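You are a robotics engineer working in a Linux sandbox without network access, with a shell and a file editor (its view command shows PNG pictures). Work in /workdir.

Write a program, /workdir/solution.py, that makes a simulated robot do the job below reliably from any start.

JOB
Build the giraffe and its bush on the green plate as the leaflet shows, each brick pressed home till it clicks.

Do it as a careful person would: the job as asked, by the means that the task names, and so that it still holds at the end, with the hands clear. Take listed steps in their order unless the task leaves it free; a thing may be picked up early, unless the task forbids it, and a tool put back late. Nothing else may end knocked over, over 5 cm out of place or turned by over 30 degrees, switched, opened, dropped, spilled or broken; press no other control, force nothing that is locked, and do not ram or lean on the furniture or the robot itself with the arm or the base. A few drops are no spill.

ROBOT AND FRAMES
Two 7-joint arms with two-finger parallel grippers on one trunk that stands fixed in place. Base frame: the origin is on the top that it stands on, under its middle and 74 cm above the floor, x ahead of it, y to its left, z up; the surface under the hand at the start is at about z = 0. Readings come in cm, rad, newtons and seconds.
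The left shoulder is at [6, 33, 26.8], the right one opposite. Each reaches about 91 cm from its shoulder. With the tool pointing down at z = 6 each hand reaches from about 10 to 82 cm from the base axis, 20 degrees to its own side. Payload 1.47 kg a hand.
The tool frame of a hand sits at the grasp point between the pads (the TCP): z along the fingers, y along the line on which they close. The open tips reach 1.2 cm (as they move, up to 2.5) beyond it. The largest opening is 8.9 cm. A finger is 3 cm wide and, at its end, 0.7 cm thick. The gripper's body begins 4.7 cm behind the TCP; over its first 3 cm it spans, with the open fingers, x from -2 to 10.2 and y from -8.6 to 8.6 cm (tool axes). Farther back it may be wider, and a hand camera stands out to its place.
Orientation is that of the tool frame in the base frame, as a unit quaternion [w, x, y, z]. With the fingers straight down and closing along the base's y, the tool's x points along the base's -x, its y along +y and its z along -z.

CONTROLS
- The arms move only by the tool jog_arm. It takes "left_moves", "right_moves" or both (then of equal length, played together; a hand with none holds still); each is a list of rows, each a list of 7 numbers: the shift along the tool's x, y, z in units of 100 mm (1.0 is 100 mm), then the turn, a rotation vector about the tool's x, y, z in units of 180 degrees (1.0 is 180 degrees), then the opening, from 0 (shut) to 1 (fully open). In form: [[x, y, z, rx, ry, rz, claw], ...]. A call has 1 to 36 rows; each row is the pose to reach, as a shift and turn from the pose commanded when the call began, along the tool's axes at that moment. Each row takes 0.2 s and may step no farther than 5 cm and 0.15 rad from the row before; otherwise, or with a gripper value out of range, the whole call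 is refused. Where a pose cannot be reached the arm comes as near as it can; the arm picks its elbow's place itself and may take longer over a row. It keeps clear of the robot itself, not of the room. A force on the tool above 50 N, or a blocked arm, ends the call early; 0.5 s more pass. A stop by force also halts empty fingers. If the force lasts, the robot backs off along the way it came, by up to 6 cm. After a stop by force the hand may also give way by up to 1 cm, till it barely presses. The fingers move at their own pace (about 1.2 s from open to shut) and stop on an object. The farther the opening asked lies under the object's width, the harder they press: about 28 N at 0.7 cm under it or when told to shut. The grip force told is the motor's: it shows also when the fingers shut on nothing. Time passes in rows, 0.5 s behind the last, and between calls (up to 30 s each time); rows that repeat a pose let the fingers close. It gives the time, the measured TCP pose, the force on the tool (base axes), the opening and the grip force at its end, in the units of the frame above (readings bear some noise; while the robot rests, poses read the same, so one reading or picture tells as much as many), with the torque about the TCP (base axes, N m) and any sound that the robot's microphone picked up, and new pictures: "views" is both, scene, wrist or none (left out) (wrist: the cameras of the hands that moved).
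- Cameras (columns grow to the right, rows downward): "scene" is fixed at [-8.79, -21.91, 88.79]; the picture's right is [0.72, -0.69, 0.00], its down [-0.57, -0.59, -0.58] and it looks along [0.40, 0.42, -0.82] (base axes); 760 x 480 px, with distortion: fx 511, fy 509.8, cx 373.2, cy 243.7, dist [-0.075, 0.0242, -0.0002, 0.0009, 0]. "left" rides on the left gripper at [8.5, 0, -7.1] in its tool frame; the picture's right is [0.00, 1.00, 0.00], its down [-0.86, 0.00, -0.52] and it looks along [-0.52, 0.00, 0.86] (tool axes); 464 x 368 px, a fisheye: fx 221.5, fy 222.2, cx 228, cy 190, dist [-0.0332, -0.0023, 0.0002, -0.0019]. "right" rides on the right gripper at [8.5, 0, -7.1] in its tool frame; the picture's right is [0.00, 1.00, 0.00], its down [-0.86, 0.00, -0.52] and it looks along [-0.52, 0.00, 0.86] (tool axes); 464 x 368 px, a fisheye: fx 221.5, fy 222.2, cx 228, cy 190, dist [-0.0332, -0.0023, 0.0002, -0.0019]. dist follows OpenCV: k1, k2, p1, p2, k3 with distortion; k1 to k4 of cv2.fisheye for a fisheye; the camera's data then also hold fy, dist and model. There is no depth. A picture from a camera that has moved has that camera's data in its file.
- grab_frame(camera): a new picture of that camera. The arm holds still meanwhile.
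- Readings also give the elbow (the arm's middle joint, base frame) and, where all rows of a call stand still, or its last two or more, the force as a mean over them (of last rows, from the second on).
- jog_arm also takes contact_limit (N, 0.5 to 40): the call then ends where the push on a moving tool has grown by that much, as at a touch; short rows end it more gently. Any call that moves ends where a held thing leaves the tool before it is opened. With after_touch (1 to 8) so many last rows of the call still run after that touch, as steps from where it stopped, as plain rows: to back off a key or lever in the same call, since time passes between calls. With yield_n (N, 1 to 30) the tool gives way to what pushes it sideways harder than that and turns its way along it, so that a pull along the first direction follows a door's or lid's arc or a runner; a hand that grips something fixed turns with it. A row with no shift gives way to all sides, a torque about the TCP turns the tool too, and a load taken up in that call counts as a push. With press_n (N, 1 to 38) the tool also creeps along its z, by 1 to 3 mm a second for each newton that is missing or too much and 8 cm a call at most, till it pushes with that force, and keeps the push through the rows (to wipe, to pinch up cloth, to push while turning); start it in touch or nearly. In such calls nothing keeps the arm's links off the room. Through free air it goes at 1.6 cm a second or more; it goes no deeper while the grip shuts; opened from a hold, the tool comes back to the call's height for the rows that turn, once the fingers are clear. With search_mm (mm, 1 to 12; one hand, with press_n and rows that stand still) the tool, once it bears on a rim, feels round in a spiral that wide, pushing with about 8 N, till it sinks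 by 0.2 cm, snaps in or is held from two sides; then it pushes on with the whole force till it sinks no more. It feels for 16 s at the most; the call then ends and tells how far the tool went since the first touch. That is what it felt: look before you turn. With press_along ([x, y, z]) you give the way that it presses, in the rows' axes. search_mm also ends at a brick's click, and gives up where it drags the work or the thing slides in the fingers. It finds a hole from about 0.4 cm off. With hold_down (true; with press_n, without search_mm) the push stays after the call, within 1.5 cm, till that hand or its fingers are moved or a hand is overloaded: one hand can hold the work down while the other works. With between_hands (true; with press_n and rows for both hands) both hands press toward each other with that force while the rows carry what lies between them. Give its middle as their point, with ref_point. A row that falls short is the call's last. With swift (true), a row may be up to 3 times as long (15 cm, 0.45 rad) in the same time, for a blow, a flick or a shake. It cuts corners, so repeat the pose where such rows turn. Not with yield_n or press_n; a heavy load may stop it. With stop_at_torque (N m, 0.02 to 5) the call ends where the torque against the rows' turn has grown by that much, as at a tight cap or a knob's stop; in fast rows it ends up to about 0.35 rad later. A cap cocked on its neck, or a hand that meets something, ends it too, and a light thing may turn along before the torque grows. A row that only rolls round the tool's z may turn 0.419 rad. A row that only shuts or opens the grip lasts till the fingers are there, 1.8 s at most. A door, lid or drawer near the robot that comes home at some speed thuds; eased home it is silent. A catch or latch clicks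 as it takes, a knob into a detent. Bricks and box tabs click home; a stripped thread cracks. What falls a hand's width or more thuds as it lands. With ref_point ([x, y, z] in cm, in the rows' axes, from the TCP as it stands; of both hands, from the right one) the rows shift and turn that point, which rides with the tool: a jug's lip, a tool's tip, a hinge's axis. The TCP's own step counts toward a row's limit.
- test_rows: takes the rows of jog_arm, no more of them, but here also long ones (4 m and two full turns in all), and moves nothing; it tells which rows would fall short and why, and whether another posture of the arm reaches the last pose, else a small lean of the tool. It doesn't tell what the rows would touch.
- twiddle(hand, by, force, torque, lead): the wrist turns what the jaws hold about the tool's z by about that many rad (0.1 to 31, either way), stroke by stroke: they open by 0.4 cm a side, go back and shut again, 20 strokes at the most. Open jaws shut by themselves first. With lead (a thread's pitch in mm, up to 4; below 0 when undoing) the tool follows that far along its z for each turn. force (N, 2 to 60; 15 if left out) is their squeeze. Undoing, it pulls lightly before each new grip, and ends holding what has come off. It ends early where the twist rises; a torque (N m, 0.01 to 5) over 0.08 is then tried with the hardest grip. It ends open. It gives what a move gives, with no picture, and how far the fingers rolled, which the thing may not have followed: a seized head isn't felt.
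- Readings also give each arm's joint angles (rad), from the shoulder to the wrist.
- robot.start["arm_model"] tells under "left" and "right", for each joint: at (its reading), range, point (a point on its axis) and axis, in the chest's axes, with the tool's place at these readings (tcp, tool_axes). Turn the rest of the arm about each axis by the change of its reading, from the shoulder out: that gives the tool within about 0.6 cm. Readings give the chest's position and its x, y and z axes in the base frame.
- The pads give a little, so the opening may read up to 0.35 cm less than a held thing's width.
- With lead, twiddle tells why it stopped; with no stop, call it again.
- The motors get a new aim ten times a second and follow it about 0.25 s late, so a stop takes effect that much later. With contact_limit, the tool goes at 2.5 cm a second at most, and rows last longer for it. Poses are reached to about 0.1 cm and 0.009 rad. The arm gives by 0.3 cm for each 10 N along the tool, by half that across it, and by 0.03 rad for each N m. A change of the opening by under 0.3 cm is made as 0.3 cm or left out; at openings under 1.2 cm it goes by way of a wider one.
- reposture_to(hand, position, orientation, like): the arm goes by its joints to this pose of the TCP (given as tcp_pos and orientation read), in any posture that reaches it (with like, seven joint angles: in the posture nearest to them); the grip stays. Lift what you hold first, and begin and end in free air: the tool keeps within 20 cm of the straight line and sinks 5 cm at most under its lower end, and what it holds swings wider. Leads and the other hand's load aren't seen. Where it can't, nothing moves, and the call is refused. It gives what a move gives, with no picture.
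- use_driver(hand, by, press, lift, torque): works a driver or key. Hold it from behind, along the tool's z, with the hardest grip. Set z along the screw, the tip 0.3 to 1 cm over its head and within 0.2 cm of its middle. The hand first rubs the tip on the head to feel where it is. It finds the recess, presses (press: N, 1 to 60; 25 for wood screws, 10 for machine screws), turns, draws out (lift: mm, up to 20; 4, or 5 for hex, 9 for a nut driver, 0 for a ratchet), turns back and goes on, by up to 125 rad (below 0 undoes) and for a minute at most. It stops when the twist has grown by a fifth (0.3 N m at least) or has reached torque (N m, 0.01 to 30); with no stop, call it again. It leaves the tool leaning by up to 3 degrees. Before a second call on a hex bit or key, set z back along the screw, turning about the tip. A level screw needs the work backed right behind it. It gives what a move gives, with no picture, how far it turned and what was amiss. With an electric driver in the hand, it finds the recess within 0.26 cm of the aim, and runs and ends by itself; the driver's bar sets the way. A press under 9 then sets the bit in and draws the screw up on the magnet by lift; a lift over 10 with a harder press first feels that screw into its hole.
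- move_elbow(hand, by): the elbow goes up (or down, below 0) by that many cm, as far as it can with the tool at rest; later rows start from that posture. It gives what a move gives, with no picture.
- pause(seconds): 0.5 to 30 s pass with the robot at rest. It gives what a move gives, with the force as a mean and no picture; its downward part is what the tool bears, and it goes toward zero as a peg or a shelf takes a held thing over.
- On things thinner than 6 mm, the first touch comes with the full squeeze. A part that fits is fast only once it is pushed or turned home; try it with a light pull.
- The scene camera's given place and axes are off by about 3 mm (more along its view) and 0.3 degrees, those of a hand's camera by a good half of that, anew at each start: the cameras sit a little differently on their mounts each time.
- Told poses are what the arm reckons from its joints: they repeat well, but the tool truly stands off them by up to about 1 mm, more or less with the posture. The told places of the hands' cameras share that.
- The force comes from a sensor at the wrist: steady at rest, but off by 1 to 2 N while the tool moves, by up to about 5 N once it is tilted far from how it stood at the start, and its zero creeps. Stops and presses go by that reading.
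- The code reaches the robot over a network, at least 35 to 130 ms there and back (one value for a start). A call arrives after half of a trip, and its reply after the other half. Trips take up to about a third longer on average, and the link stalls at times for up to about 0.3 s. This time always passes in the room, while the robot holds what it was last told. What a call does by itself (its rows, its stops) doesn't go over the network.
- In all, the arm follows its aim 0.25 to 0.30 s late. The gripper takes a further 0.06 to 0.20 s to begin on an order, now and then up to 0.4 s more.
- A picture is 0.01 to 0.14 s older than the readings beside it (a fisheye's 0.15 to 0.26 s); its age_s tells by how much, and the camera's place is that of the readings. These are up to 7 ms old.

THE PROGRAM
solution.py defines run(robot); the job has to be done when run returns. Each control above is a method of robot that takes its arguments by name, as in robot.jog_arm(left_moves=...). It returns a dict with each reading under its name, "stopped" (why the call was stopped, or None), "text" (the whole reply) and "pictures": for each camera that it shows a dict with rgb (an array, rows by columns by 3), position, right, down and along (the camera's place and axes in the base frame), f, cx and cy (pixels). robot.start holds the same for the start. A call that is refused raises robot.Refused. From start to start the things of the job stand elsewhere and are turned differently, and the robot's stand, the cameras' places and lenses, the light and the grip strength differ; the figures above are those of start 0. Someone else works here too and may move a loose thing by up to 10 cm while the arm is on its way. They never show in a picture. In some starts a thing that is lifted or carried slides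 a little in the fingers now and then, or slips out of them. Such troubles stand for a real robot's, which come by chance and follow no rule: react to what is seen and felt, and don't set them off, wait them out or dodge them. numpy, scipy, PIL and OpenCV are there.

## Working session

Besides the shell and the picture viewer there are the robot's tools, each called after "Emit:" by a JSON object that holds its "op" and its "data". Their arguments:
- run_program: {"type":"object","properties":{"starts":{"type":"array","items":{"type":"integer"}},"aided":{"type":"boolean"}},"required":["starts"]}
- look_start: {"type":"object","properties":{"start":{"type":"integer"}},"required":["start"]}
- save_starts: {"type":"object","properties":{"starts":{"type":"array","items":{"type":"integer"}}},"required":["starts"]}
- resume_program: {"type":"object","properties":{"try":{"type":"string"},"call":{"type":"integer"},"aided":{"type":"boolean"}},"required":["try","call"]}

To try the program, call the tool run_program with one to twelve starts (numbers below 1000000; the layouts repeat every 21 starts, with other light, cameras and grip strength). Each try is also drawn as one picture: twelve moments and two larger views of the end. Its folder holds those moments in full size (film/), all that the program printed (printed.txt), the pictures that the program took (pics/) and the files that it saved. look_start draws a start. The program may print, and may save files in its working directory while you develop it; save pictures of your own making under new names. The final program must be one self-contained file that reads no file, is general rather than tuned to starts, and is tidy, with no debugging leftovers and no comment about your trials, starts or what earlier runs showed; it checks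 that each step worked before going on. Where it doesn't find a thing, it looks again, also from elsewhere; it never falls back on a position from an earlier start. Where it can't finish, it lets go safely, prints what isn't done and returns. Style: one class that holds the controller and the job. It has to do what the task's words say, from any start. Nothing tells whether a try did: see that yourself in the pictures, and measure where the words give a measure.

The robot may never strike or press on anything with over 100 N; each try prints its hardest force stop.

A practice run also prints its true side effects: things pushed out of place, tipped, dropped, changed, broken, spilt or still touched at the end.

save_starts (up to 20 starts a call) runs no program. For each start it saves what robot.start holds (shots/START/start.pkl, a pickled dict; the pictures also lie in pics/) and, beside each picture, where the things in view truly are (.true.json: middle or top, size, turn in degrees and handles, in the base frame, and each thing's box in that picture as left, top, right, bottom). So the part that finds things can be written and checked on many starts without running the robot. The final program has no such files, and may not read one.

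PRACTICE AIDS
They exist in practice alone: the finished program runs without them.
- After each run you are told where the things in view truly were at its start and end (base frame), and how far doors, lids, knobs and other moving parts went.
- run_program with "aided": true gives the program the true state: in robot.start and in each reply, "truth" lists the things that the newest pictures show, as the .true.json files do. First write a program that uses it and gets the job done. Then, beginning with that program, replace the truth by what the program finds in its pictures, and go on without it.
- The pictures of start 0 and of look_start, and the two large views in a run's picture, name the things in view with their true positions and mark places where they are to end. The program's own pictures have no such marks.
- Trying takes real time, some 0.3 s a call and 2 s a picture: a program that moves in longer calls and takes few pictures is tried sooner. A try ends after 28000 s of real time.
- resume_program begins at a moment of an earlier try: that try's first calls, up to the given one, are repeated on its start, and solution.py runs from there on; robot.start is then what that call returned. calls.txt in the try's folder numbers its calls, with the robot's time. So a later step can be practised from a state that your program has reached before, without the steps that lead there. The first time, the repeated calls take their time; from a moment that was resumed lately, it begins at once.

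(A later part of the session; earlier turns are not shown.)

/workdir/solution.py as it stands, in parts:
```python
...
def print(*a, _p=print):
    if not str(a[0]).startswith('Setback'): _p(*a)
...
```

```bash
cd /workdir && sed -n 301,600p src/60_job.py
```

```text
    def aside(self, slot):
        """A small shift away from the bricks that stand beside a slot."""
        away = np.zeros(3)
        for other in self.built:
            apart = slot.place[:3, 3] - other.place[:3, 3]
            if abs(apart[2]) < 0.5 and np.linalg.norm(apart) < 2.1 * slot.shape.half[0]:
                away += apart / np.linalg.norm(apart)
        return self.pose(self.plate[:3, :3] @ away * 0.25)

    def line_up(self, place, seat):
        """Corrects by sight, just over the studs, till the brick is true over its place; gives the seat, or None."""
        for _ in range(4):
            self.go(self.raised(seat, PLACE_NEAR), 0.5, picture=True)
            last, seat = seat, self.aim(place)
            shift, turn = self.between(last, last if seat is None else seat)
            if seat is None or np.linalg.norm(shift) > 0.8:
                break
            if np.linalg.norm(shift[:2]) < 0.15 and abs(shift[2]) < 0.2 and np.linalg.norm(turn) < 0.015:
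                return seat
        return None

    def inward(self, tool):
        """The level direction from a tool pose to the working hand's shoulder."""
        return np.r_[(SHOULDERS[self.hand] - tool[:3, 3])[:2] / self.stance(self.hand, tool)[0], 0]

    def touch(self, level):
        """Comes down from free air to about that tool pose; gives the height at which it meets something."""
        self.rest = np.array(self.reply[self.hand + "_force"])
        for heights in ((0.35, 0.1, -0.12), (-0.24,), (-0.36,), (-0.5,), (-0.7,)):
            self.jog(self.hand, [self.raised(level, height) for height in heights])
            if self.load()[2] > 1.6:
                return self.tool()[2, 3]
        raise RuntimeError("there is nothing where the hand is to press")

    def rub(self, level):
        """Rubs the brick lightly to and fro on the studs, so that it drops into their lead-in."""
        depths = np.linspace(0.04, 0.22, len(RUB))
        lean = ARM_LEAN * self.inward(level) - [0, 0, 1]
        self.jog(self.hand, [self.raised(level, 0.2)] * 2 + [self.pose(depth * lean) @ level @ self.pose([*shift, 0])
                                                            for shift, depth in zip(RUB, depths)])

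    def is_home(self, floor):
        """Whether the brick has clicked and the tool has sunk below that height."""
        return self.clicks > 0 and self.tool()[2, 3] < floor

    def press(self, least, most, floor):
        """Presses straight down till the force is at its most; gives how far the hand sank.

        The least force will do once the brick is home. The arm gives outward under the
        push, so each step leans inward and also yields to the sideways force that is left.
        At the end the push is taken off.
        """
        hand, start = self.hand, self.tool()
        for _ in range(16):
            force, off = self.load(), (self.tool() - start)[:3, 3]
            missing = (least if self.is_home(floor) else most) - force[2]
            if missing < 0 or off[2] < -0.8:
                break
            depth = 0.25 if missing > 5 else 0.12
            step = np.r_[0.012 * force[:2] - 0.6 * off[:2], -depth] + ARM_LEAN * depth * self.inward(start)
            self.jog(hand, self.straight(self.aims[hand], self.pose(step) @ self.aims[hand], 0.14))
        self.jog(hand, self.straight(self.aims[hand], self.tool(), 0.5))
        return start[2, 3] - self.tool()[2, 3]

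    def tamp(self, slot):
        """Lets go of a brick that has found the studs and presses on it with the finger tips; gives how far it sank."""
        grip, shape = self.tool(), slot.shape
        self.let_go(2 * shape.half[1] + 0.8, 3.0)
        middle = shape.studs.mean(0) if shape.form == "slope" else self.within(slot.place, self.support(slot))
        spots = [[*middle[:2], LAYER + STUD_HEIGHT]]
        if shape.name == "2x6":
            spots = [[x * PITCH, 0, LAYER + STUD_HEIGHT] for x in (0, -2, 2)]
        if shape.name == "2x3 slope":
            spots.append([PAD, 0, LAYER - (LAYER - LIP) / 4])
        reach, sunk = self.tip(self.set_gap(0)), np.zeros(len(spots))
        for force in TAMP_FORCES:
            home = True
            for number, spot in enumerate(spots):
                level = grip.copy()
                level[:3, 3] = self.carry(self.plate @ slot.place, np.add(spot, [0, 0, reach + 0.2]))
                self.go(self.raised(level, 0.8), 1.0)
                self.touch(level)
                sunk[number] += self.press(FIRM_FORCE + 5, force, level[2, 3] - 0.1)
                home &= self.is_home(level[2, 3] - 0.1)
                self.go(self.raised(level, 1.6))
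            if home:
                break
        self.set_gap(2 * shape.half[1] + 0.8)
        return sunk.max()

    def plug(self, place, seat):
        """Sets the held brick into the lead-in of its studs and presses; gives how far it sank from on top of them.

        A first touch beside the place tells how high the brick stands on top of the studs,
        and with that how deep it sits in the fingers. Where it cannot be lined up after a
        touch, it has caught already and the model follows it.
        """
        held, bias, seat = self.held, self.bias[self.hand], self.line_up(place, seat)
        if seat is None:
            raise RuntimeError("the brick does not come to stand over its place")
        least = FIRM_FORCE if len(held.shape.studs) > 1 else 5
        top = self.touch(self.pose(self.plate[:3, 1] * 0.22 + [0, 0, ON_STUDS]) @ seat)
        lower, held.felt = np.clip(top - seat[2, 3] - ON_STUDS, -0.4, 0.4), True
        if lower < -0.1 and self.press(least, max(least, 8), top - 0.17) > 0.17:
            self.press(least, HELD_FORCE, top + 0.12 - TRAVEL)
            return top + 0.12 - self.tool()[2, 3]
        contact = self.tool()
        if abs(lower) > 0.08:
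            held.pose, held.score = self.pose([-0.6 * lower, 0, lower]) @ held.pose, 0.0
            seat = self.line_up(place, seat @ self.pose([0.6 * lower, 0, -lower]))
        for offset in SEARCH:
            if seat is None:
                self.go(self.raised(contact, 0.4), 0.5)
                self.touch(contact)
            else:
                self.rub(self.pose([0, 0, top - seat[2, 3]]) @ seat @ self.pose([*bias + offset, 0]))
            contact = self.tool()
            if seat is None or contact[2, 3] < top - 0.05:
                self.press(least, HELD_FORCE, top - TRAVEL)
                if seat is None or self.tool()[2, 3] < top - 0.15 or len(held.shape.studs) > 4:
                    bias[:] = np.clip(bias + 0.25 * offset, -0.1, 0.1)
                    return top - self.tool()[2, 3]
            top = max(top, contact[2, 3])
            seat = self.line_up(place, seat)
        raise RuntimeError("the brick does not find the studs")

    def lifts_model(self, grip):
        """Raises the gripped brick a little; whether the model hangs on it, in which case it is set down again."""
        self.go(self.raised(grip, 0.8), 0.4, picture=True)
        view = self.view(self.hand)
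        height = max((0, 0.75, 1.1, 1.5), key=lambda height: self.model_fit(
            view, self.pose([0, 0, height]) @ self.plate, (4, 2.5, 1.5)).score)
        if height:
            self.go(self.raised(grip, 0.8 - height), 0.4)
        return height > 0

    def holds_fast(self, grip):
        """Grips a brick on the model again and tries it with a light pull."""
        self.go(self.raised(grip, 3.0))
        self.go(grip, 0.5, contact_limit=8)
        self.set_gap(0)
        return self.lifts_model(grip)

    def finish(self, slot, travel):
        """Makes sure that the held brick, which has sunk that far onto its studs, is home, and leaves it."""
        held, grip = self.held, self.tool()
        if not self.clicks or travel < TRAVEL - 0.03:
            travel += self.tamp(slot)
            if (not self.clicks or travel < 0.2) and travel < TRAVEL and not self.holds_fast(grip):
                self.held = held
                raise RuntimeError("the brick does not go home")
        self.built.append(slot)
        self.handled = None
        self.let_go(2 * slot.shape.half[1] + 0.8, PLACE_HOVER + 1 if self.held else 4.0)
        self.look()

    def place(self, slot):
        """Presses the held brick home in its slot."""
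        place, seat = self.hover_over(slot)
        aside, self.clicks = self.aside(slot), 0
        above, near = aside @ self.raised(seat, PLACE_HOVER - 0.5), aside @ self.raised(seat, PLACE_NEAR)
        self.move(self.hand, self.straight(self.tool(), above, 1) + self.straight(above, near, 0.5), contact_limit=6)
        self.finish(slot, self.plug(place, seat))

    def is_caught(self):
        """Whether the held brick is at the model and does not come off it by itself."""
        pose = self.tool() @ self.held.pose
        over = (np.abs(self.within(self.plate, pose[:3, 3])[:2]) < self.shapes["plate"].half + 0.5).all()
        return over and self.sink(self.held.shape, pose) < 1.3 and self.lifts_model(self.tool())

    def settle_caught(self):
        """Presses a brick home that has caught in its slot; rocks one that has caught elsewhere till it comes off."""
        slot, held, grip = self.slots[len(self.built)], self.held, self.tool()
        corners = self.within(self.plate @ slot.place, self.carry(grip @ held.pose, held.shape.corners))
        off = np.linalg.norm(corners[:, None] - slot.shape.corners, axis=2).min(1).max()
        if held.colour == slot.colour and held.shape.kind is slot.shape and off < 0.6:
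            self.clicks = 0
            self.finish(slot, 0.0)
            return
        foot = self.pose((grip @ held.pose)[:3, 3])
        for lean, axis in product((0.24, 0.36), np.array([(1, 0, 0), (-1, 0, 0), (0, 1, 0), (0, -1, 0)])):
            rocked = foot @ self.pose([0, 0, 1.4 * lean], lean * axis) @ np.linalg.inv(foot) @ grip
            self.jog(self.hand, self.straight(self.aims[self.hand], rocked, 0.2), contact_limit=15)
            if not self.lifts_model(grip):
                return
        self.let_go(self.reply[self.hand + "_finger_gap"] + 1.0)

    def is_workable(self, plate, margin):
        """Whether one hand or the other can bring every brick that is left to its slot on a plate at that pose."""
        points, boxes = self.obstacles(steps=-1), self.hand_boxes(4.0)
        for slot in self.slots[len(self.built):]:
            place, twins = plate @ slot.place, max(2, slot.shape.twins)
            seats = [self.pose(place[:3, 3] + [0, 0, 3.1]) @ self.attitude(self.yaw(place) + turn * 2 * np.pi / twins)
                     for turn in range(twins)]
            if min(self.stance(hand, place)[0] for hand in SIDES) < 21.7 + margin or not any(
                    self.strain(hand, seat) < 5 and self.clearance([seat], boxes, points) > 0.3
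                    for hand, seat in product(SIDES, seats)):
                return False
        return True

    def plate_slides(self):
        """Slides of the plate, the shortest first, over free table to where it can be built on."""
        points, shape = self.obstacles(steps=-1), self.shapes["plate"]
        span = np.arange(-15.0, 15.1, 1.5)
        shifts = sorted(map(np.array, product(span, span, [0])), key=np.linalg.norm)
        for need, shift in product((1.5, 0.3), shifts[1:]):
            way = [self.pose(share * shift) @ self.plate for share in (1, 0.8, 0.6, 0.4, 0.2)]
            if (self.inland(way[0][:3, 3]) > 0 and self.room(shape, way[0], points) > need
                    and all(self.room(shape, plate, points) > 0.1 for plate in way[1:])
                    and self.is_workable(way[0], 1.3)):
                yield self.pose(shift)

    def plate_drags(self):
        """The ways to slide the plate there by its free studs."""
        spots = self.carry(self.plate, list(product((-4.8, -2.4, 0, 2.4, 4.8), (-3.2, 0, 3.2), [PLATE + STUD_HEIGHT])))
        for slide in islice(self.plate_slides(), 5):
            yield from self.drags(spots, slide, self.obstacles(), self.obstacles(steps=-1))

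    def shift_plate(self):
        """Slides the plate to where the hands can build on it."""
        for move in islice(self.plate_drags(), 4):
            self.use(move.hand)
            self.gaps[self.hand], plate = 0.0, self.plate
            if self.hover(self.hand, move.pose, PICK_HOVER):
                self.look_for_model()
                if np.abs(self.plate - plate).max() < 0.8:
                    self.drag(move)
                    self.plate = move.slide @ self.plate
                    self.look_for_model()
                return

    # ----------------------------------------------------------------- the job

    def recover(self, thorough):
        """After a setback: rises, puts down what the hand still holds and looks again; thorough: at the whole table."""
        hand, tool = self.hand, self.tool()
        if self.handled:
            self.upset[self.handled], self.handled = tool[:3, 3] * [1, 1, 0], None
        if not self.held and self.gaps[hand] == 0:
            self.set_gap(3.0)
        self.aims[hand] = tool
        if self.held and self.is_caught():
            self.settle_caught()
        tool = self.tool()
        rise = np.clip(SURVEY_HEIGHT - tool[2, 3], 0, PICK_HOVER)
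        self.jog(hand, self.straight(tool, self.raised(tool, rise), 1.5))
        self.aims[hand] = self.tool()
        self.look()
        if self.held:
            self.set_down()
        if thorough:
            self.survey()

    def build_next(self):
        """Does the leaflet's next step."""
        if self.leaflet is None or self.plate is None:
            self.survey()
        self.gather()
        for _ in range(3):
            if not self.is_workable(self.plate, 0.0):
                self.shift_plate()
        self.clear_site()
        slot = self.slots[len(self.built)]
        self.fetch(slot)
        self.place(slot)

    def inspect(self):
        """Checks from above that the model stands as it was built."""
        if self.built and self.look_at(self.plate[:3, 3], (SURVEY_HEIGHT + 3,)) is None:
            raise RuntimeError("the model does not look as it should")

    def attempt(self, action, *arguments):
        """Does one thing; False, with the reason printed, where it fails."""
        try:
            action(*arguments)
        except (RuntimeError, ValueError, self.robot.Refused) as setback:
            print(f"Setback with {len(self.built)} bricks built: {setback}")
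            return False
        return True

    def run(self):
        setbacks, sound = 0, True
        while len(self.built) < len(self.slots) and setbacks < MAX_SETBACKS:
            count = len(self.built)
            sound = self.attempt(self.build_next) if sound else self.attempt(self.recover, setbacks % 4 == 0)
            setbacks = 0 if len(self.built) > count else setbacks + (not sound)
        if not sound:
            self.attempt(self.recover, False)
        self.attempt(self.inspect)
        self.attempt(self.park)
        for number, slot in list(enumerate(self.slots, 1))[len(self.built):]:
            print(f"Not built: brick {number}, the {slot.colour} {slot.shape.name}")
        if len(self.built) == len(self.slots):
            print("The giraffe and its bush are built.")


def run(robot):
    GiraffeBuilder(robot).run()
```

```bash
cd /workdir && cp -r src src_v11 && python - <<'E'
p='src/20_fit.py'
s=open(p).read().rstrip('\n')+'\n'
open(p,'w').write(s)
E
sh mk.sh final && cmp final.py solution.py && awk 'length>120' solution.py | wc -l && grep -n "open(\|truth\|pickle\|print(" solution.py; python -m pyflakes solution.py 2>&1 | head; python - <<'E'
import re
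s=open('/workdir/solution.py').read()
print([ (m.start(), s.count('\n',0,m.start())) for m in re.finditer(r'\n\n\n',s)])
E
```

```text
1894 final.py
0
1873:            print(f"Setback with {len(self.built)} bricks built: {setback}")
1888:            print(f"Not built: brick {number}, the {slot.colour} {slot.shape.name}")
1890:            print("The giraffe and its bush are built.")
python3.13: No module named pyflakes
[(3756, 65), (109799, 1889)]
```

Emit:
{"op": "run_program", "data": {"starts": [1000,1001,1002,1003,1004,1005,1006,1007,1008,1009,1010,1011]}}

```text
start 1000: the program ran to its end; ended at 834 s after 559 calls; force stops 0; side effects: none; picture: runs/043_start1000/film.png
truly, at the start (base frame, cm): green base plate middle [33.8, 15.0, 0.5], turned 19.0 degrees; brown two-by-two brick middle [16.6, 37.9, 1.2], turned 132.0 degrees; brown two-by-two brick middle [28.6, 45.5, 1.2], turned -58.0 degrees; light green round brick middle [29.6, 32.3, 1.2], turned -177.0 degrees; yellow two-by-two brick middle [35.7, 35.8, 1.2], turned -87.0 degrees; yellow two-by-two brick middle [39.3, 50.2, 1.2], turned 171.0 degrees; yellow two-by-six brick middle [24.1, -12.5, 1.2], turned 175.0 degrees; yellow two-by-two sloped brick middle [42.3, 35.8, 1.2], turned -73.0 degrees; orange two-by-two brick middle [33.2, 53.3, 1.2], turned 39.0 degrees; yellow two-by-two brick middle [27.5, 51.2, 1.2], turned -89.0 degrees; yellow two-by-two sloped brick middle [24.8, 32.7, 1.2], turned 91.0 degrees; orange two-by-two brick middle [18.9, 56.2, 1.2], turned 42.0 degrees; yellow two-by-two brick middle [26.1, 57.4, 1.2], turned 114.0 degrees; orange two-by-two brick middle [24.4, 39.6, 1.2], turned 22.0 degrees; yellow two-by-three brick middle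 [16.7, -3.2, 1.2], turned 87.0 degrees; yellow two-by-three sloped brick middle [28.4, 2.2, 1.2], turned -32.0 degrees
truly, at the end (base frame, cm): green base plate middle [32.7, 15.5, 0.5], turned 19.0 degrees; brown two-by-two brick middle [35.2, 18.0, 1.8], turned 19.0 degrees; brown two-by-two brick middle [29.1, 16.0, 1.8], turned -71.0 degrees; light green round brick middle [33.7, 12.4, 1.8], turned 109.0 degrees; yellow two-by-two brick middle [29.1, 16.0, 3.7], turned -161.0 degrees; yellow two-by-two brick middle [35.2, 18.0, 3.7], turned 109.0 degrees; yellow two-by-six brick middle [32.2, 17.0, 5.7], turned -161.0 degrees; yellow two-by-two sloped brick middle [29.1, 16.0, 7.6], turned -161.0 degrees; orange two-by-two brick middle [32.2, 17.0, 7.6], turned 19.0 degrees; yellow two-by-two brick middle [35.2, 18.0, 7.6], turned -161.0 degrees; yellow two-by-two sloped brick middle [32.2, 17.0, 9.5], turned -161.0 degrees; orange two-by-two brick middle [35.2, 18.1, 9.5], turned 109.0 degrees; yellow two-by-two brick middle [35.2, 18.1, 11.4], turned 19.0 degrees; orange two-by-two brick middle [35.2, 18.1, 13.3], turned 19.0 degrees; yellow two-by-three brick middle [35.9, 18.3, 15.3], turned -161.0 degrees; yellow two-by-three sloped brick middle [35.9, 18.3, 17.2], turned 19.0 degrees
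Setback with 11 bricks built: the brick has slipped out of the fingers
Setback with 15 bricks built: the brick has slipped out of the fingers
The giraffe and its bush are built.

start 1001: the program ran to its end; ended at 850 s after 588 calls; force stops 0; side effects: none; picture: runs/043_start1001/film.png
truly, at the start (base frame, cm): green base plate middle [31.8, 16.9, 0.5], turned 160.0 degrees; brown two-by-two brick middle [17.4, 49.7, 1.2], turned 112.0 degrees; brown two-by-two brick middle [30.8, 57.0, 1.2], turned -151.0 degrees; light green round brick middle [28.6, 34.4, 1.2], turned -174.0 degrees; yellow two-by-two brick middle [41.5, 37.6, 1.2], turned 106.0 degrees; yellow two-by-two brick middle [42.5, 49.5, 1.2], turned 176.0 degrees; yellow two-by-six brick middle [25.8, -12.5, 1.2], turned 116.0 degrees; yellow two-by-two sloped brick middle [35.4, 38.2, 1.2], turned -80.0 degrees; orange two-by-two brick middle [35.9, 50.0, 1.2], turned 167.0 degrees; yellow two-by-two brick middle [24.3, 46.0, 1.2], turned -106.0 degrees; yellow two-by-two sloped brick middle [16.5, 32.8, 1.2], turned 112.0 degrees; orange two-by-two brick middle [29.7, 43.6, 1.2], turned -95.0 degrees; yellow two-by-two brick middle [29.9, 50.9, 1.2], turned -90.0 degrees; orange two-by-two brick middle [17.1, 42.6, 1.2], turned 140.0 degrees; yellow two-by-three brick middle [18.0, 4.5, 1.2], turned 120.0 degrees; yellow two-by-three sloped brick middle [27.9, -1.0, 1.2], turned 62.0 degrees
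truly, at the end (base frame, cm): green base plate middle [30.7, 17.2, 0.5], turned 161.0 degrees; brown two-by-two brick middle [34.3, 17.6, 1.8], turned 71.0 degrees; brown two-by-two brick middle [28.2, 19.7, 1.8], turned 161.0 degrees; light green round brick middle [29.7, 14.1, 1.8], turned 161.0 degrees; yellow two-by-two brick middle [34.3, 17.6, 11.4], turned 161.0 degrees; yellow two-by-two brick middle [34.3, 17.6, 7.6], turned 71.0 degrees; yellow two-by-six brick middle [31.3, 18.7, 5.7], turned 161.0 degrees; yellow two-by-two sloped brick middle [28.2, 19.7, 7.6], turned 161.0 degrees; orange two-by-two brick middle [34.3, 17.6, 9.5], turned 71.0 degrees; yellow two-by-two brick middle [34.3, 17.6, 3.7], turned -109.0 degrees; yellow two-by-two sloped brick middle [31.2, 18.7, 9.5], turned 161.0 degrees; orange two-by-two brick middle [31.3, 18.7, 7.6], turned -109.0 degrees; yellow two-by-two brick middle [28.2, 19.7, 3.7], turned -109.0 degrees; orange two-by-two brick middle [34.2, 17.6, 13.3], turned 71.0 degrees; yellow two-by-three brick middle [35.0, 17.4, 15.3], turned 161.0 degrees; yellow two-by-three sloped brick middle [35.0, 17.4, 17.2], turned -19.0 degrees
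Setback with 0 bricks built: the fingers did not close on the brick's sides
The giraffe and its bush are built.

start 1002: the program ran to its end; ended at 796 s after 506 calls; force stops 0; side effects: none; picture: runs/043_start1002/film.png
truly, at the start (base frame, cm): green base plate middle [27.3, 21.0, 0.5], turned 124.0 degrees; brown two-by-two brick middle [16.1, 40.4, 1.2], turned -176.0 degrees; brown two-by-two brick middle [23.9, 44.5, 1.2], turned -166.0 degrees; light green round brick middle [24.6, 32.5, 1.2], turned 175.0 degrees; yellow two-by-two brick middle [37.3, 38.1, 1.2], turned -143.0 degrees; yellow two-by-two brick middle [37.6, 49.3, 1.2], turned -143.0 degrees; yellow two-by-six brick middle [21.4, -0.3, 1.2], turned -58.0 degrees; yellow two-by-two sloped brick middle [35.0, 43.5, 1.2], turned -90.0 degrees; orange two-by-two brick middle [32.0, 49.0, 1.2], turned 166.0 degrees; yellow two-by-two brick middle [18.3, 52.8, 1.2], turned -86.0 degrees; yellow two-by-two sloped brick middle [12.6, 53.1, 1.2], turned 101.0 degrees; orange two-by-two brick middle [25.0, 39.4, 1.2], turned 1.0 degrees; yellow two-by-two brick middle [24.4, 55.7, 1.2], turned -8.0 degrees; orange two-by-two brick middle [9.2, 46.5, 1.2], turned -130.0 degrees; yellow two-by-three brick middle [10.2, -4.4, 1.2], turned -19.0 degrees; yellow two-by-three sloped brick middle [22.6, -17.2, 1.2], turned -72.0 degrees
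truly, at the end (base frame, cm): green base plate middle [25.8, 21.4, 0.5], turned 117.0 degrees; brown two-by-two brick middle [28.6, 19.2, 1.8], turned 117.0 degrees; brown two-by-two brick middle [25.7, 24.9, 1.8], turned 117.0 degrees; light green round brick middle [22.9, 19.9, 1.8], turned 117.0 degrees; yellow two-by-two brick middle [25.7, 24.9, 3.7], turned -153.0 degrees; yellow two-by-two brick middle [28.6, 19.2, 3.7], turned 117.0 degrees; yellow two-by-six brick middle [27.2, 22.1, 5.7], turned -63.0 degrees; yellow two-by-two sloped brick middle [25.7, 24.9, 7.6], turned 117.0 degrees; orange two-by-two brick middle [27.2, 22.1, 7.6], turned 117.0 degrees; yellow two-by-two brick middle [28.6, 19.2, 7.6], turned -153.0 degrees; yellow two-by-two sloped brick middle [27.2, 22.1, 9.5], turned 117.0 degrees; orange two-by-two brick middle [28.6, 19.2, 9.5], turned -153.0 degrees; yellow two-by-two brick middle [28.6, 19.2, 11.4], turned -63.0 degrees; orange two-by-two brick middle [28.6, 19.2, 13.3], turned 117.0 degrees; yellow two-by-three brick middle [28.9, 18.5, 15.3], turned 116.0 degrees; yellow two-by-three sloped brick middle [28.9, 18.5, 17.2], turned -63.0 degrees
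The giraffe and its bush are built.

start 1003: the program ran to its end; ended at 811 s after 558 calls; force stops 0; side effects: none; picture: runs/043_start1003/film.png
truly, at the start (base frame, cm): green base plate middle [30.9, 13.8, 0.5], turned -108.0 degrees; brown two-by-two brick middle [13.4, 46.7, 1.2], turned -87.0 degrees; brown two-by-two brick middle [25.9, 52.0, 1.2], turned -22.0 degrees; light green round brick middle [28.1, 33.1, 1.2], turned -167.0 degrees; yellow two-by-two brick middle [32.3, 51.7, 1.2], turned -135.0 degrees; yellow two-by-two brick middle [42.3, 38.8, 1.2], turned 178.0 degrees; yellow two-by-six brick middle [18.0, -3.4, 1.2], turned 68.0 degrees; yellow two-by-two sloped brick middle [39.9, 29.1, 1.2], turned -124.0 degrees; orange two-by-two brick middle [42.1, 45.3, 1.2], turned 169.0 degrees; yellow two-by-two brick middle [19.2, 42.2, 1.2], turned -65.0 degrees; yellow two-by-two sloped brick middle [18.5, 29.0, 1.2], turned -39.0 degrees; orange two-by-two brick middle [28.5, 38.6, 1.2], turned -5.0 degrees; yellow two-by-two brick middle [29.5, 45.8, 1.2], turned -102.0 degrees; orange two-by-two brick middle [21.3, 35.3, 1.2], turned 47.0 degrees; yellow two-by-three brick middle [26.2, -1.7, 1.2], turned 31.0 degrees; yellow two-by-three sloped brick middle [30.6, -15.8, 1.2], turned -123.0 degrees
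truly, at the end (base frame, cm): green base plate middle [29.7, 14.3, 0.5], turned -108.0 degrees; brown two-by-two brick middle [30.2, 10.8, 1.8], turned 162.0 degrees; brown two-by-two brick middle [32.2, 16.9, 1.8], turned -108.0 degrees; light green round brick middle [26.6, 15.3, 1.8], turned -108.0 degrees; yellow two-by-two brick middle [32.2, 16.9, 3.7], turned 162.0 degrees; yellow two-by-two brick middle [30.2, 10.8, 11.4], turned -108.0 degrees; yellow two-by-six brick middle [31.2, 13.8, 5.7], turned 72.0 degrees; yellow two-by-two sloped brick middle [32.1, 16.9, 7.6], turned 72.0 degrees; orange two-by-two brick middle [30.2, 10.8, 9.5], turned -18.0 degrees; yellow two-by-two brick middle [30.2, 10.8, 7.6], turned 162.0 degrees; yellow two-by-two sloped brick middle [31.1, 13.8, 9.5], turned 72.0 degrees; orange two-by-two brick middle [31.2, 13.8, 7.6], turned -18.0 degrees; yellow two-by-two brick middle [30.2, 10.8, 3.7], turned 162.0 degrees; orange two-by-two brick middle [30.2, 10.8, 13.3], turned -18.0 degrees; yellow two-by-three brick middle [29.9, 10.0, 15.3], turned 72.0 degrees; yellow two-by-three sloped brick middle [29.9, 10.0, 17.2], turned -108.0 degrees
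Setback with 1 bricks built: the brick has slipped out of the fingers
The giraffe and its bush are built.

start 1004: the program ran to its end; ended at 864 s after 611 calls; force stops 0; side effects: none; picture: runs/043_start1004/film.png
truly, at the start (base frame, cm): green base plate middle [21.3, 20.0, 0.5], turned -164.0 degrees; brown two-by-two brick middle [11.7, 40.4, 1.2], turned -41.0 degrees; brown two-by-two brick middle [23.2, 45.9, 1.2], turned -89.0 degrees; light green round brick middle [23.0, 31.8, 1.2], turned -120.0 degrees; yellow two-by-two brick middle [31.8, 34.5, 1.2], turned -1.0 degrees; yellow two-by-two brick middle [38.4, 48.9, 1.2], turned 159.0 degrees; yellow two-by-six brick middle [22.5, 5.8, 1.2], turned 54.0 degrees; yellow two-by-two sloped brick middle [38.3, 37.8, 1.2], turned -173.0 degrees; orange two-by-two brick middle [29.5, 50.4, 1.2], turned -177.0 degrees; yellow two-by-two brick middle [19.1, 51.3, 1.2], turned -90.0 degrees; yellow two-by-two sloped brick middle [15.9, 33.6, 1.2], turned -43.0 degrees; orange two-by-two brick middle [22.9, 39.6, 1.2], turned 114.0 degrees; yellow two-by-two brick middle [24.0, 53.8, 1.2], turned -86.0 degrees; orange two-by-two brick middle [12.6, 51.6, 1.2], turned -45.0 degrees; yellow two-by-three sloped brick middle [26.7, -6.2, 1.2], turned 66.0 degrees; brown round brick middle [28.5, 39.7, 1.2], turned 165.0 degrees
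truly, at the end (base frame, cm): green base plate middle [28.2, 20.1, 0.5], turned -164.0 degrees; brown two-by-two brick middle [30.8, 22.6, 1.8], turned -74.0 degrees; brown two-by-two brick middle [24.6, 20.8, 1.8], turned -164.0 degrees; light green round brick middle [29.1, 17.1, 1.8], turned -164.0 degrees; yellow two-by-two brick middle [24.6, 20.8, 3.7], turned -74.0 degrees; yellow two-by-two brick middle [30.8, 22.6, 3.7], turned 106.0 degrees; yellow two-by-six brick middle [27.7, 21.7, 5.7], turned -164.0 degrees; yellow two-by-two sloped brick middle [24.6, 20.8, 7.6], turned -164.0 degrees; orange two-by-two brick middle [27.7, 21.7, 7.6], turned 106.0 degrees; yellow two-by-two brick middle [30.8, 22.6, 11.4], turned -164.0 degrees; yellow two-by-two sloped brick middle [27.7, 21.7, 9.5], turned -164.0 degrees; orange two-by-two brick middle [30.8, 22.6, 13.3], turned 106.0 degrees; yellow two-by-two brick middle [30.8, 22.6, 7.6], turned -74.0 degrees; orange two-by-two brick middle [30.8, 22.6, 9.5], turned -164.0 degrees; yellow two-by-three brick middle [31.5, 22.8, 15.3], turned -164.0 degrees; yellow two-by-three sloped brick middle [31.5, 22.9, 17.2], turned 16.0 degrees
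Setback with 0 bricks built: the fingers did not close on the brick's sides
The giraffe and its bush are built.

start 1005: the program ran to its end; ended at 865 s after 590 calls; force stops 0; side effects: none; picture: runs/043_start1005/film.png
truly, at the start (base frame, cm): green base plate middle [27.1, 16.2, 0.5], turned -81.0 degrees; brown two-by-two brick middle [19.2, 42.6, 1.2], turned 165.0 degrees; brown two-by-two brick middle [24.4, 46.1, 1.2], turned -87.0 degrees; light green round brick middle [20.8, 31.6, 1.2], turned -179.0 degrees; yellow two-by-two brick middle [38.7, 34.6, 1.2], turned -35.0 degrees; yellow two-by-two brick middle [38.8, 46.5, 1.2], turned 179.0 degrees; yellow two-by-six brick middle [19.6, -8.7, 1.2], turned 16.0 degrees; yellow two-by-two sloped brick middle [34.1, 40.7, 1.2], turned 1.0 degrees; orange two-by-two brick middle [33.6, 50.0, 1.2], turned 166.0 degrees; yellow two-by-two brick middle [18.3, 51.7, 1.2], turned -85.0 degrees; yellow two-by-two sloped brick middle [15.5, 34.8, 1.2], turned -69.0 degrees; orange two-by-two brick middle [24.7, 40.3, 1.2], turned -86.0 degrees; yellow two-by-two brick middle [23.9, 52.1, 1.2], turned -98.0 degrees; orange two-by-two brick middle [12.6, 53.0, 1.2], turned -158.0 degrees; yellow two-by-three brick middle [16.7, 2.4, 1.2], turned 152.0 degrees; yellow two-by-three sloped brick middle [25.8, 3.0, 1.2], turned -157.0 degrees
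truly, at the end (base frame, cm): green base plate middle [25.4, 17.5, 0.5], turned -80.0 degrees; brown two-by-two brick middle [27.5, 14.6, 1.8], turned -170.0 degrees; brown two-by-two brick middle [26.5, 20.9, 1.8], turned -170.0 degrees; light green round brick middle [22.2, 17.0, 1.8], turned -170.0 degrees; yellow two-by-two brick middle [26.5, 20.9, 3.7], turned -80.0 degrees; yellow two-by-two brick middle [27.5, 14.6, 3.7], turned 100.0 degrees; yellow two-by-six brick middle [27.0, 17.8, 5.7], turned 100.0 degrees; yellow two-by-two sloped brick middle [26.5, 20.9, 7.6], turned 100.0 degrees; orange two-by-two brick middle [27.0, 17.8, 7.6], turned 10.0 degrees; yellow two-by-two brick middle [27.5, 14.6, 11.4], turned -170.0 degrees; yellow two-by-two sloped brick middle [27.0, 17.8, 9.5], turned 100.0 degrees; orange two-by-two brick middle [27.5, 14.6, 13.3], turned -170.0 degrees; yellow two-by-two brick middle [27.5, 14.6, 7.6], turned -170.0 degrees; orange two-by-two brick middle [27.5, 14.6, 9.5], turned 100.0 degrees; yellow two-by-three brick middle [27.6, 13.9, 15.3], turned 100.0 degrees; yellow two-by-three sloped brick middle [27.6, 13.9, 17.2], turned -80.0 degrees
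Setback with 6 bricks built: the fingers did not close on the brick's sides
The giraffe and its bush are built.

start 1006: the program ran to its end; ended at 825 s after 563 calls; force stops 0; side effects: none; picture: runs/043_start1006/film.png
truly, at the start (base frame, cm): green base plate middle [22.9, -21.0, 0.5], turned -171.0 degrees; brown two-by-two brick middle [12.1, -2.7, 1.2], turned 32.0 degrees; brown two-by-two brick middle [23.8, 6.2, 1.2], turned -90.0 degrees; light green round brick middle [24.5, -6.5, 1.2], turned 180.0 degrees; yellow two-by-two brick middle [34.7, -2.6, 1.2], turned 90.0 degrees; yellow two-by-two brick middle [37.9, 8.4, 1.2], turned -27.0 degrees; yellow two-by-six brick middle [17.7, -43.0, 1.2], turned -89.0 degrees; yellow two-by-two sloped brick middle [37.7, 3.1, 1.2], turned 177.0 degrees; orange two-by-two brick middle [30.9, 4.6, 1.2], turned 42.0 degrees; yellow two-by-two brick middle [18.9, 12.1, 1.2], turned -90.0 degrees; yellow two-by-two sloped brick middle [18.9, -2.9, 1.2], turned 119.0 degrees; orange two-by-two brick middle [25.7, -1.4, 1.2], turned -136.0 degrees; yellow two-by-two brick middle [16.3, 17.2, 1.2], turned 13.0 degrees; orange two-by-two brick middle [16.8, 4.2, 1.2], turned 5.0 degrees; yellow two-by-three brick middle [9.3, -44.2, 1.2], turned 117.0 degrees; yellow two-by-three sloped brick middle [25.6, -44.4, 1.2], turned -100.0 degrees
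truly, at the end (base frame, cm): green base plate middle [26.0, -19.6, 0.5], turned -173.0 degrees; brown two-by-two brick middle [29.0, -17.7, 1.8], turned 7.0 degrees; brown two-by-two brick middle [22.6, -18.4, 1.8], turned -173.0 degrees; light green round brick middle [26.3, -22.8, 1.8], turned 97.0 degrees; yellow two-by-two brick middle [29.0, -17.7, 7.6], turned -83.0 degrees; yellow two-by-two brick middle [22.6, -18.4, 3.7], turned -83.0 degrees; yellow two-by-six brick middle [25.8, -18.0, 5.7], turned 7.0 degrees; yellow two-by-two sloped brick middle [25.8, -18.1, 9.5], turned -173.0 degrees; yellow two-by-two brick middle [29.0, -17.7, 3.7], turned -173.0 degrees; yellow two-by-two sloped brick middle [22.6, -18.4, 7.6], turned -173.0 degrees; yellow two-by-two brick middle [28.9, -17.7, 11.4], turned 7.0 degrees; orange two-by-two brick middle [28.9, -17.7, 13.3], turned -83.0 degrees; yellow two-by-three brick middle [29.7, -17.6, 15.3], turned -173.0 degrees; yellow two-by-three sloped brick middle [29.7, -17.6, 17.2], turned 7.0 degrees; brown round brick middle [28.0, -17.0, 19.1], turned -15.0 degrees; brown round brick middle [28.2, -18.6, 19.1], turned -118.0 degrees
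Setback with 16 bricks built: the brick has slipped out of the fingers
The giraffe and its bush are built.

start 1007: the program ran to its end; ended at 893 s after 597 calls; force stops 0; side effects: none; picture: runs/043_start1007/film.png
truly, at the start (base frame, cm): green base plate middle [29.4, 20.5, 0.5], turned 116.0 degrees; brown two-by-two brick middle [17.2, 33.3, 1.2], turned -123.0 degrees; brown two-by-two brick middle [23.2, 39.4, 1.2], turned 33.0 degrees; light green round brick middle [23.3, 32.4, 1.2], turned 177.0 degrees; yellow two-by-two brick middle [34.3, 33.4, 1.2], turned -38.0 degrees; yellow two-by-two brick middle [38.6, 50.2, 1.2], turned -177.0 degrees; yellow two-by-six brick middle [18.5, -3.0, 1.2], turned 111.0 degrees; yellow two-by-two sloped brick middle [36.2, 41.7, 1.2], turned 7.0 degrees; orange two-by-two brick middle [30.8, 49.3, 1.2], turned 174.0 degrees; yellow two-by-two brick middle [15.8, 47.9, 1.2], turned -91.0 degrees; yellow two-by-two sloped brick middle [12.1, 40.1, 1.2], turned -81.0 degrees; orange two-by-two brick middle [23.6, 45.3, 1.2], turned -45.0 degrees; yellow two-by-two brick middle [22.9, 54.5, 1.2], turned -149.0 degrees; orange two-by-two brick middle [8.8, 49.2, 1.2], turned 45.0 degrees; yellow two-by-three brick middle [10.4, -1.5, 1.2], turned -3.0 degrees; yellow two-by-three sloped brick middle [25.5, -9.7, 1.2], turned 103.0 degrees
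truly, at the end (base frame, cm): green base plate middle [27.9, 21.0, 0.5], turned 114.0 degrees; brown two-by-two brick middle [30.7, 18.8, 1.8], turned -156.0 degrees; brown two-by-two brick middle [28.1, 24.6, 1.8], turned -66.0 degrees; light green round brick middle [25.0, 19.7, 1.8], turned 114.0 degrees; yellow two-by-two brick middle [30.7, 18.8, 7.6], turned -156.0 degrees; yellow two-by-two brick middle [28.1, 24.6, 3.7], turned 114.0 degrees; yellow two-by-six brick middle [29.4, 21.7, 5.7], turned 114.0 degrees; yellow two-by-two sloped brick middle [28.1, 24.6, 7.6], turned 114.0 degrees; orange two-by-two brick middle [29.4, 21.7, 7.6], turned 24.0 degrees; yellow two-by-two brick middle [30.7, 18.8, 11.4], turned -156.0 degrees; yellow two-by-two sloped brick middle [29.4, 21.7, 9.5], turned 114.0 degrees; orange two-by-two brick middle [30.7, 18.8, 9.5], turned 114.0 degrees; yellow two-by-two brick middle [30.7, 18.8, 3.7], turned 114.0 degrees; orange two-by-two brick middle [30.7, 18.8, 13.3], turned -66.0 degrees; yellow two-by-three brick middle [31.0, 18.1, 15.3], turned -66.0 degrees; yellow two-by-three sloped brick middle [31.0, 18.1, 17.2], turned -66.0 degrees
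The giraffe and its bush are built.

start 1008: the program ran to its end; ended at 733 s after 495 calls; force stops 0; side effects: none; picture: runs/043_start1008/film.png
truly, at the start (base frame, cm): green base plate middle [26.1, 19.9, 0.5], turned 152.0 degrees; brown two-by-two brick middle [16.4, 32.9, 1.2], turned -40.0 degrees; brown two-by-two brick middle [28.5, 46.0, 1.2], turned -93.0 degrees; light green round brick middle [29.9, 33.8, 1.2], turned 169.0 degrees; yellow two-by-two brick middle [39.1, 31.9, 1.2], turned -3.0 degrees; yellow two-by-two brick middle [42.2, 50.7, 1.2], turned 166.0 degrees; yellow two-by-six brick middle [19.1, -7.5, 1.2], turned -89.0 degrees; yellow two-by-two sloped brick middle [41.8, 43.5, 1.2], turned -170.0 degrees; orange two-by-two brick middle [36.4, 48.8, 1.2], turned 171.0 degrees; yellow two-by-two brick middle [22.5, 46.0, 1.2], turned -88.0 degrees; yellow two-by-two sloped brick middle [16.8, 44.8, 1.2], turned 144.0 degrees; orange two-by-two brick middle [30.0, 39.0, 1.2], turned -91.0 degrees; yellow two-by-two brick middle [30.2, 54.4, 1.2], turned 101.0 degrees; orange two-by-two brick middle [14.6, 53.4, 1.2], turned 12.0 degrees; yellow two-by-three brick middle [14.9, 5.8, 1.2], turned -21.0 degrees; yellow two-by-three sloped brick middle [28.3, 2.1, 1.2], turned -2.0 degrees
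truly, at the end (base frame, cm): green base plate middle [26.8, 20.6, 0.5], turned 144.0 degrees; brown two-by-two brick middle [30.3, 20.0, 1.8], turned -126.0 degrees; brown two-by-two brick middle [25.1, 23.7, 1.8], turned -126.0 degrees; light green round brick middle [24.9, 18.0, 1.8], turned 55.0 degrees; yellow two-by-two brick middle [30.3, 20.0, 7.6], turned 55.0 degrees; yellow two-by-two brick middle [30.3, 20.0, 3.7], turned 145.0 degrees; yellow two-by-six brick middle [27.7, 21.9, 5.7], turned -35.0 degrees; yellow two-by-two sloped brick middle [25.1, 23.7, 7.6], turned 145.0 degrees; orange two-by-two brick middle [30.3, 20.0, 9.5], turned 55.0 degrees; yellow two-by-two brick middle [30.3, 20.0, 11.4], turned -125.0 degrees; yellow two-by-two sloped brick middle [27.7, 21.9, 9.5], turned 145.0 degrees; orange two-by-two brick middle [27.7, 21.9, 7.6], turned -125.0 degrees; yellow two-by-two brick middle [25.1, 23.7, 3.7], turned 55.0 degrees; orange two-by-two brick middle [30.3, 20.0, 13.3], turned -125.0 degrees; yellow two-by-three brick middle [30.9, 19.5, 15.3], turned -35.0 degrees; yellow two-by-three sloped brick middle [30.9, 19.5, 17.2], turned -35.0 degrees
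The giraffe and its bush are built.

start 1009: the program ran to its end; ended at 804 s after 514 calls; force stops 0; side effects: none; picture: runs/043_start1009/film.png
truly, at the start (base frame, cm): green base plate middle [25.8, 13.6, 0.5], turned 16.0 degrees; brown two-by-two brick middle [21.9, 37.2, 1.2], turned 85.0 degrees; brown two-by-two brick middle [28.9, 44.7, 1.2], turned -134.0 degrees; light green round brick middle [28.3, 51.6, 1.2], turned 163.0 degrees; yellow two-by-two brick middle [34.4, 34.4, 1.2], turned 57.0 degrees; yellow two-by-two brick middle [43.8, 45.5, 1.2], turned -173.0 degrees; yellow two-by-six brick middle [23.6, -5.1, 1.2], turned -7.0 degrees; yellow two-by-two sloped brick middle [42.3, 37.7, 1.2], turned -79.0 degrees; orange two-by-two brick middle [35.5, 43.8, 1.2], turned 170.0 degrees; yellow two-by-two brick middle [23.5, 46.5, 1.2], turned -90.0 degrees; yellow two-by-two sloped brick middle [18.2, 42.3, 1.2], turned 96.0 degrees; orange two-by-two brick middle [28.1, 29.9, 1.2], turned 140.0 degrees; yellow two-by-two brick middle [20.4, 51.6, 1.2], turned 81.0 degrees; orange two-by-two brick middle [15.4, 34.5, 1.2], turned -76.0 degrees; yellow two-by-three brick middle [20.9, -12.3, 1.2], turned -91.0 degrees; yellow two-by-three sloped brick middle [29.8, -19.0, 1.2], turned -20.0 degrees
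truly, at the end (base frame, cm): green base plate middle [24.5, 13.9, 0.5], turned 18.0 degrees; brown two-by-two brick middle [27.1, 16.4, 1.8], turned 18.0 degrees; brown two-by-two brick middle [21.0, 14.5, 1.8], turned -162.0 degrees; light green round brick middle [25.5, 10.9, 1.8], turned 108.0 degrees; yellow two-by-two brick middle [21.0, 14.5, 3.7], turned 18.0 degrees; yellow two-by-two brick middle [27.1, 16.4, 3.7], turned 108.0 degrees; yellow two-by-six brick middle [24.1, 15.5, 5.7], turned 18.0 degrees; yellow two-by-two sloped brick middle [21.0, 14.5, 7.6], turned -162.0 degrees; orange two-by-two brick middle [27.1, 16.5, 9.5], turned 108.0 degrees; yellow two-by-two brick middle [27.1, 16.5, 11.4], turned -162.0 degrees; yellow two-by-two sloped brick middle [24.0, 15.5, 9.5], turned -162.0 degrees; orange two-by-two brick middle [24.0, 15.5, 7.6], turned 108.0 degrees; yellow two-by-two brick middle [27.1, 16.5, 7.6], turned 18.0 degrees; orange two-by-two brick middle [27.1, 16.5, 13.3], turned -162.0 degrees; yellow two-by-three brick middle [27.8, 16.7, 15.3], turned 18.0 degrees; yellow two-by-three sloped brick middle [27.8, 16.7, 17.2], turned 18.0 degrees
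Setback with 9 bricks built: the brick has slipped out of the fingers
The giraffe and its bush are built.

start 1010: the program ran to its end; ended at 760 s after 527 calls; force stops 0; side effects: none; picture: runs/043_start1010/film.png
truly, at the start (base frame, cm): green base plate middle [27.7, 13.6, 0.5], turned 28.0 degrees; brown two-by-two brick middle [22.4, 37.3, 1.2], turned 130.0 degrees; brown two-by-two brick middle [30.5, 52.4, 1.2], turned -93.0 degrees; light green round brick middle [27.6, 46.3, 1.2], turned 20.0 degrees; yellow two-by-two brick middle [32.7, 27.1, 1.2], turned 90.0 degrees; yellow two-by-two brick middle [42.2, 44.7, 1.2], turned 11.0 degrees; yellow two-by-six brick middle [18.3, -2.5, 1.2], turned 32.0 degrees; yellow two-by-two sloped brick middle [42.3, 36.6, 1.2], turned 24.0 degrees; orange two-by-two brick middle [43.1, 30.6, 1.2], turned 146.0 degrees; yellow two-by-two brick middle [22.1, 42.8, 1.2], turned -85.0 degrees; yellow two-by-two sloped brick middle [23.2, 31.7, 1.2], turned 8.0 degrees; orange two-by-two brick middle [30.6, 33.5, 1.2], turned 108.0 degrees; yellow two-by-two brick middle [30.4, 40.3, 1.2], turned 57.0 degrees; orange two-by-two brick middle [14.0, 40.4, 1.2], turned -34.0 degrees; yellow two-by-three brick middle [20.1, -9.9, 1.2], turned -8.0 degrees; yellow two-by-three sloped brick middle [29.1, -0.4, 1.2], turned 27.0 degrees
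truly, at the end (base frame, cm): green base plate middle [27.4, 14.9, 0.5], turned 25.0 degrees; brown two-by-two brick middle [25.2, 12.1, 1.8], turned 115.0 degrees; brown two-by-two brick middle [31.0, 14.8, 1.8], turned -155.0 degrees; light green round brick middle [26.0, 17.8, 1.8], turned -65.0 degrees; yellow two-by-two brick middle [31.0, 14.8, 3.7], turned 25.0 degrees; yellow two-by-two brick middle [25.2, 12.1, 3.7], turned -65.0 degrees; yellow two-by-six brick middle [28.1, 13.5, 5.7], turned 25.0 degrees; yellow two-by-two sloped brick middle [31.0, 14.8, 7.6], turned 25.0 degrees; orange two-by-two brick middle [25.2, 12.1, 9.5], turned 115.0 degrees; yellow two-by-two brick middle [25.2, 12.1, 11.4], turned 115.0 degrees; yellow two-by-two sloped brick middle [28.1, 13.5, 9.5], turned 25.0 degrees; orange two-by-two brick middle [28.1, 13.5, 7.6], turned 115.0 degrees; yellow two-by-two brick middle [25.2, 12.1, 7.6], turned 25.0 degrees; orange two-by-two brick middle [25.2, 12.1, 13.3], turned -155.0 degrees; yellow two-by-three brick middle [24.4, 11.8, 15.3], turned 25.0 degrees; yellow two-by-three sloped brick middle [24.4, 11.8, 17.2], turned -155.0 degrees
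The giraffe and its bush are built.

start 1011: the program ran to its end; ended at 744 s after 496 calls; force stops 0; side effects: none; picture: runs/043_start1011/film.png
truly, at the start (base frame, cm): green base plate middle [27.6, 20.7, 0.5], turned -99.0 degrees; brown two-by-two brick middle [16.3, 49.8, 1.2], turned 158.0 degrees; brown two-by-two brick middle [30.4, 38.9, 1.2], turned 139.0 degrees; light green round brick middle [30.0, 33.2, 1.2], turned -171.0 degrees; yellow two-by-two brick middle [41.5, 32.4, 1.2], turned 115.0 degrees; yellow two-by-two brick middle [41.5, 48.6, 1.2], turned -165.0 degrees; yellow two-by-six brick middle [27.1, -4.0, 1.2], turned -174.0 degrees; yellow two-by-two sloped brick middle [42.1, 41.4, 1.2], turned -100.0 degrees; orange two-by-two brick middle [34.2, 46.2, 1.2], turned 159.0 degrees; yellow two-by-two brick middle [22.4, 50.2, 1.2], turned -97.0 degrees; yellow two-by-two sloped brick middle [19.8, 40.8, 1.2], turned 127.0 degrees; orange two-by-two brick middle [24.0, 56.0, 1.2], turned -50.0 degrees; yellow two-by-two brick middle [28.8, 48.5, 1.2], turned -99.0 degrees; orange two-by-two brick middle [24.2, 34.3, 1.2], turned -157.0 degrees; yellow two-by-three brick middle [15.7, -0.6, 1.2], turned 77.0 degrees; yellow two-by-three sloped brick middle [31.2, 5.8, 1.2], turned 19.0 degrees
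truly, at the end (base frame, cm): green base plate middle [26.3, 21.5, 0.5], turned -101.0 degrees; brown two-by-two brick middle [27.3, 18.0, 1.8], turned 79.0 degrees; brown two-by-two brick middle [28.5, 24.3, 1.8], turned 169.0 degrees; light green round brick middle [23.1, 22.1, 1.8], turned 169.0 degrees; yellow two-by-two brick middle [27.3, 18.0, 7.6], turned 79.0 degrees; yellow two-by-two brick middle [28.5, 24.3, 3.7], turned 169.0 degrees; yellow two-by-six brick middle [27.9, 21.2, 5.7], turned -101.0 degrees; yellow two-by-two sloped brick middle [28.4, 24.3, 7.6], turned 79.0 degrees; orange two-by-two brick middle [27.8, 21.2, 7.6], turned 79.0 degrees; yellow two-by-two brick middle [27.3, 18.0, 3.7], turned 169.0 degrees; yellow two-by-two sloped brick middle [27.8, 21.2, 9.5], turned 79.0 degrees; orange two-by-two brick middle [27.2, 18.0, 9.5], turned 169.0 degrees; yellow two-by-two brick middle [27.2, 18.0, 11.4], turned -101.0 degrees; orange two-by-two brick middle [27.2, 18.1, 13.3], turned 169.0 degrees; yellow two-by-three brick middle [27.1, 17.3, 15.3], turned 79.0 degrees; yellow two-by-three sloped brick middle [27.1, 17.3, 17.2], turned -101.0 degrees
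Setback with 5 bricks built: the fingers did not close on the brick's sides
The giraffe and its bush are built.
```

```bash
cd /workdir && ls runs/043_start1000 runs/043_start1000/film && ls runs/043_start1000/pics | tail -6 && cat endv.py && tail -12 runs/043_start1000/calls.txt | cut -c1-220
```

```text
runs/043_start1000:
calls.txt
film
film.png
pics
printed.txt
solution.py

runs/043_start1000/film:
00_0s.png
01_38s.png
02_74s.png
03_97s.png
04_140s.png
05_197s.png
06_277s.png
07_382s.png
08_524s.png
09_615s.png
10_720s.png
11_834s.png
593_left.json
593_left.png
601_left.json
601_left.png
605_left.json
605_left.png
"""endv.py batch: the model in the last hand picture of each run, cropped"""
from h import *
ims=[]
for d in sorted(glob.glob('runs/%s_*'%sys.argv[1])):
    if len(sys.argv)>2 and d.split('start')[1] not in sys.argv[2:]: continue
    L=[r for r in pickle.load(open(sorted(glob.glob(d+'/log*.pkl'))[-1],'rb'))]
    R=[r for r in L if r['state']['hand'] in r.get('pictures',{})]
    if len(R)<2: R=[r for r in getlog(d) if r['state']['hand'] in r.get('pictures',{})]
    for r in R[-2:]:
        B=restore(r); v=pview(B,r); s=B.slots[14]
        P=B.carry(B.plate@s.place,np.vstack([s.shape.corners,s.shape.corners+[0,0,2.4]]))
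        im=overlay(B,v,P,size=256,pad=6,r=0); cv2.putText(im,d.split('start')[1],(4,14),0,.5,(0,0,255),1); ims.append(im)
sheet(ims,6)
548 817.1 s test_rows
549 818.7 s jog_arm
550 818.8 s test_rows
551 821.0 s jog_arm
552 823.8 s move_elbow
553 823.9 s test_rows
554 826.5 s jog_arm
555 826.6 s test_rows
556 830.0 s jog_arm
557 830.9 s move_elbow
558 830.9 s test_rows
559 833.5 s jog_arm
```

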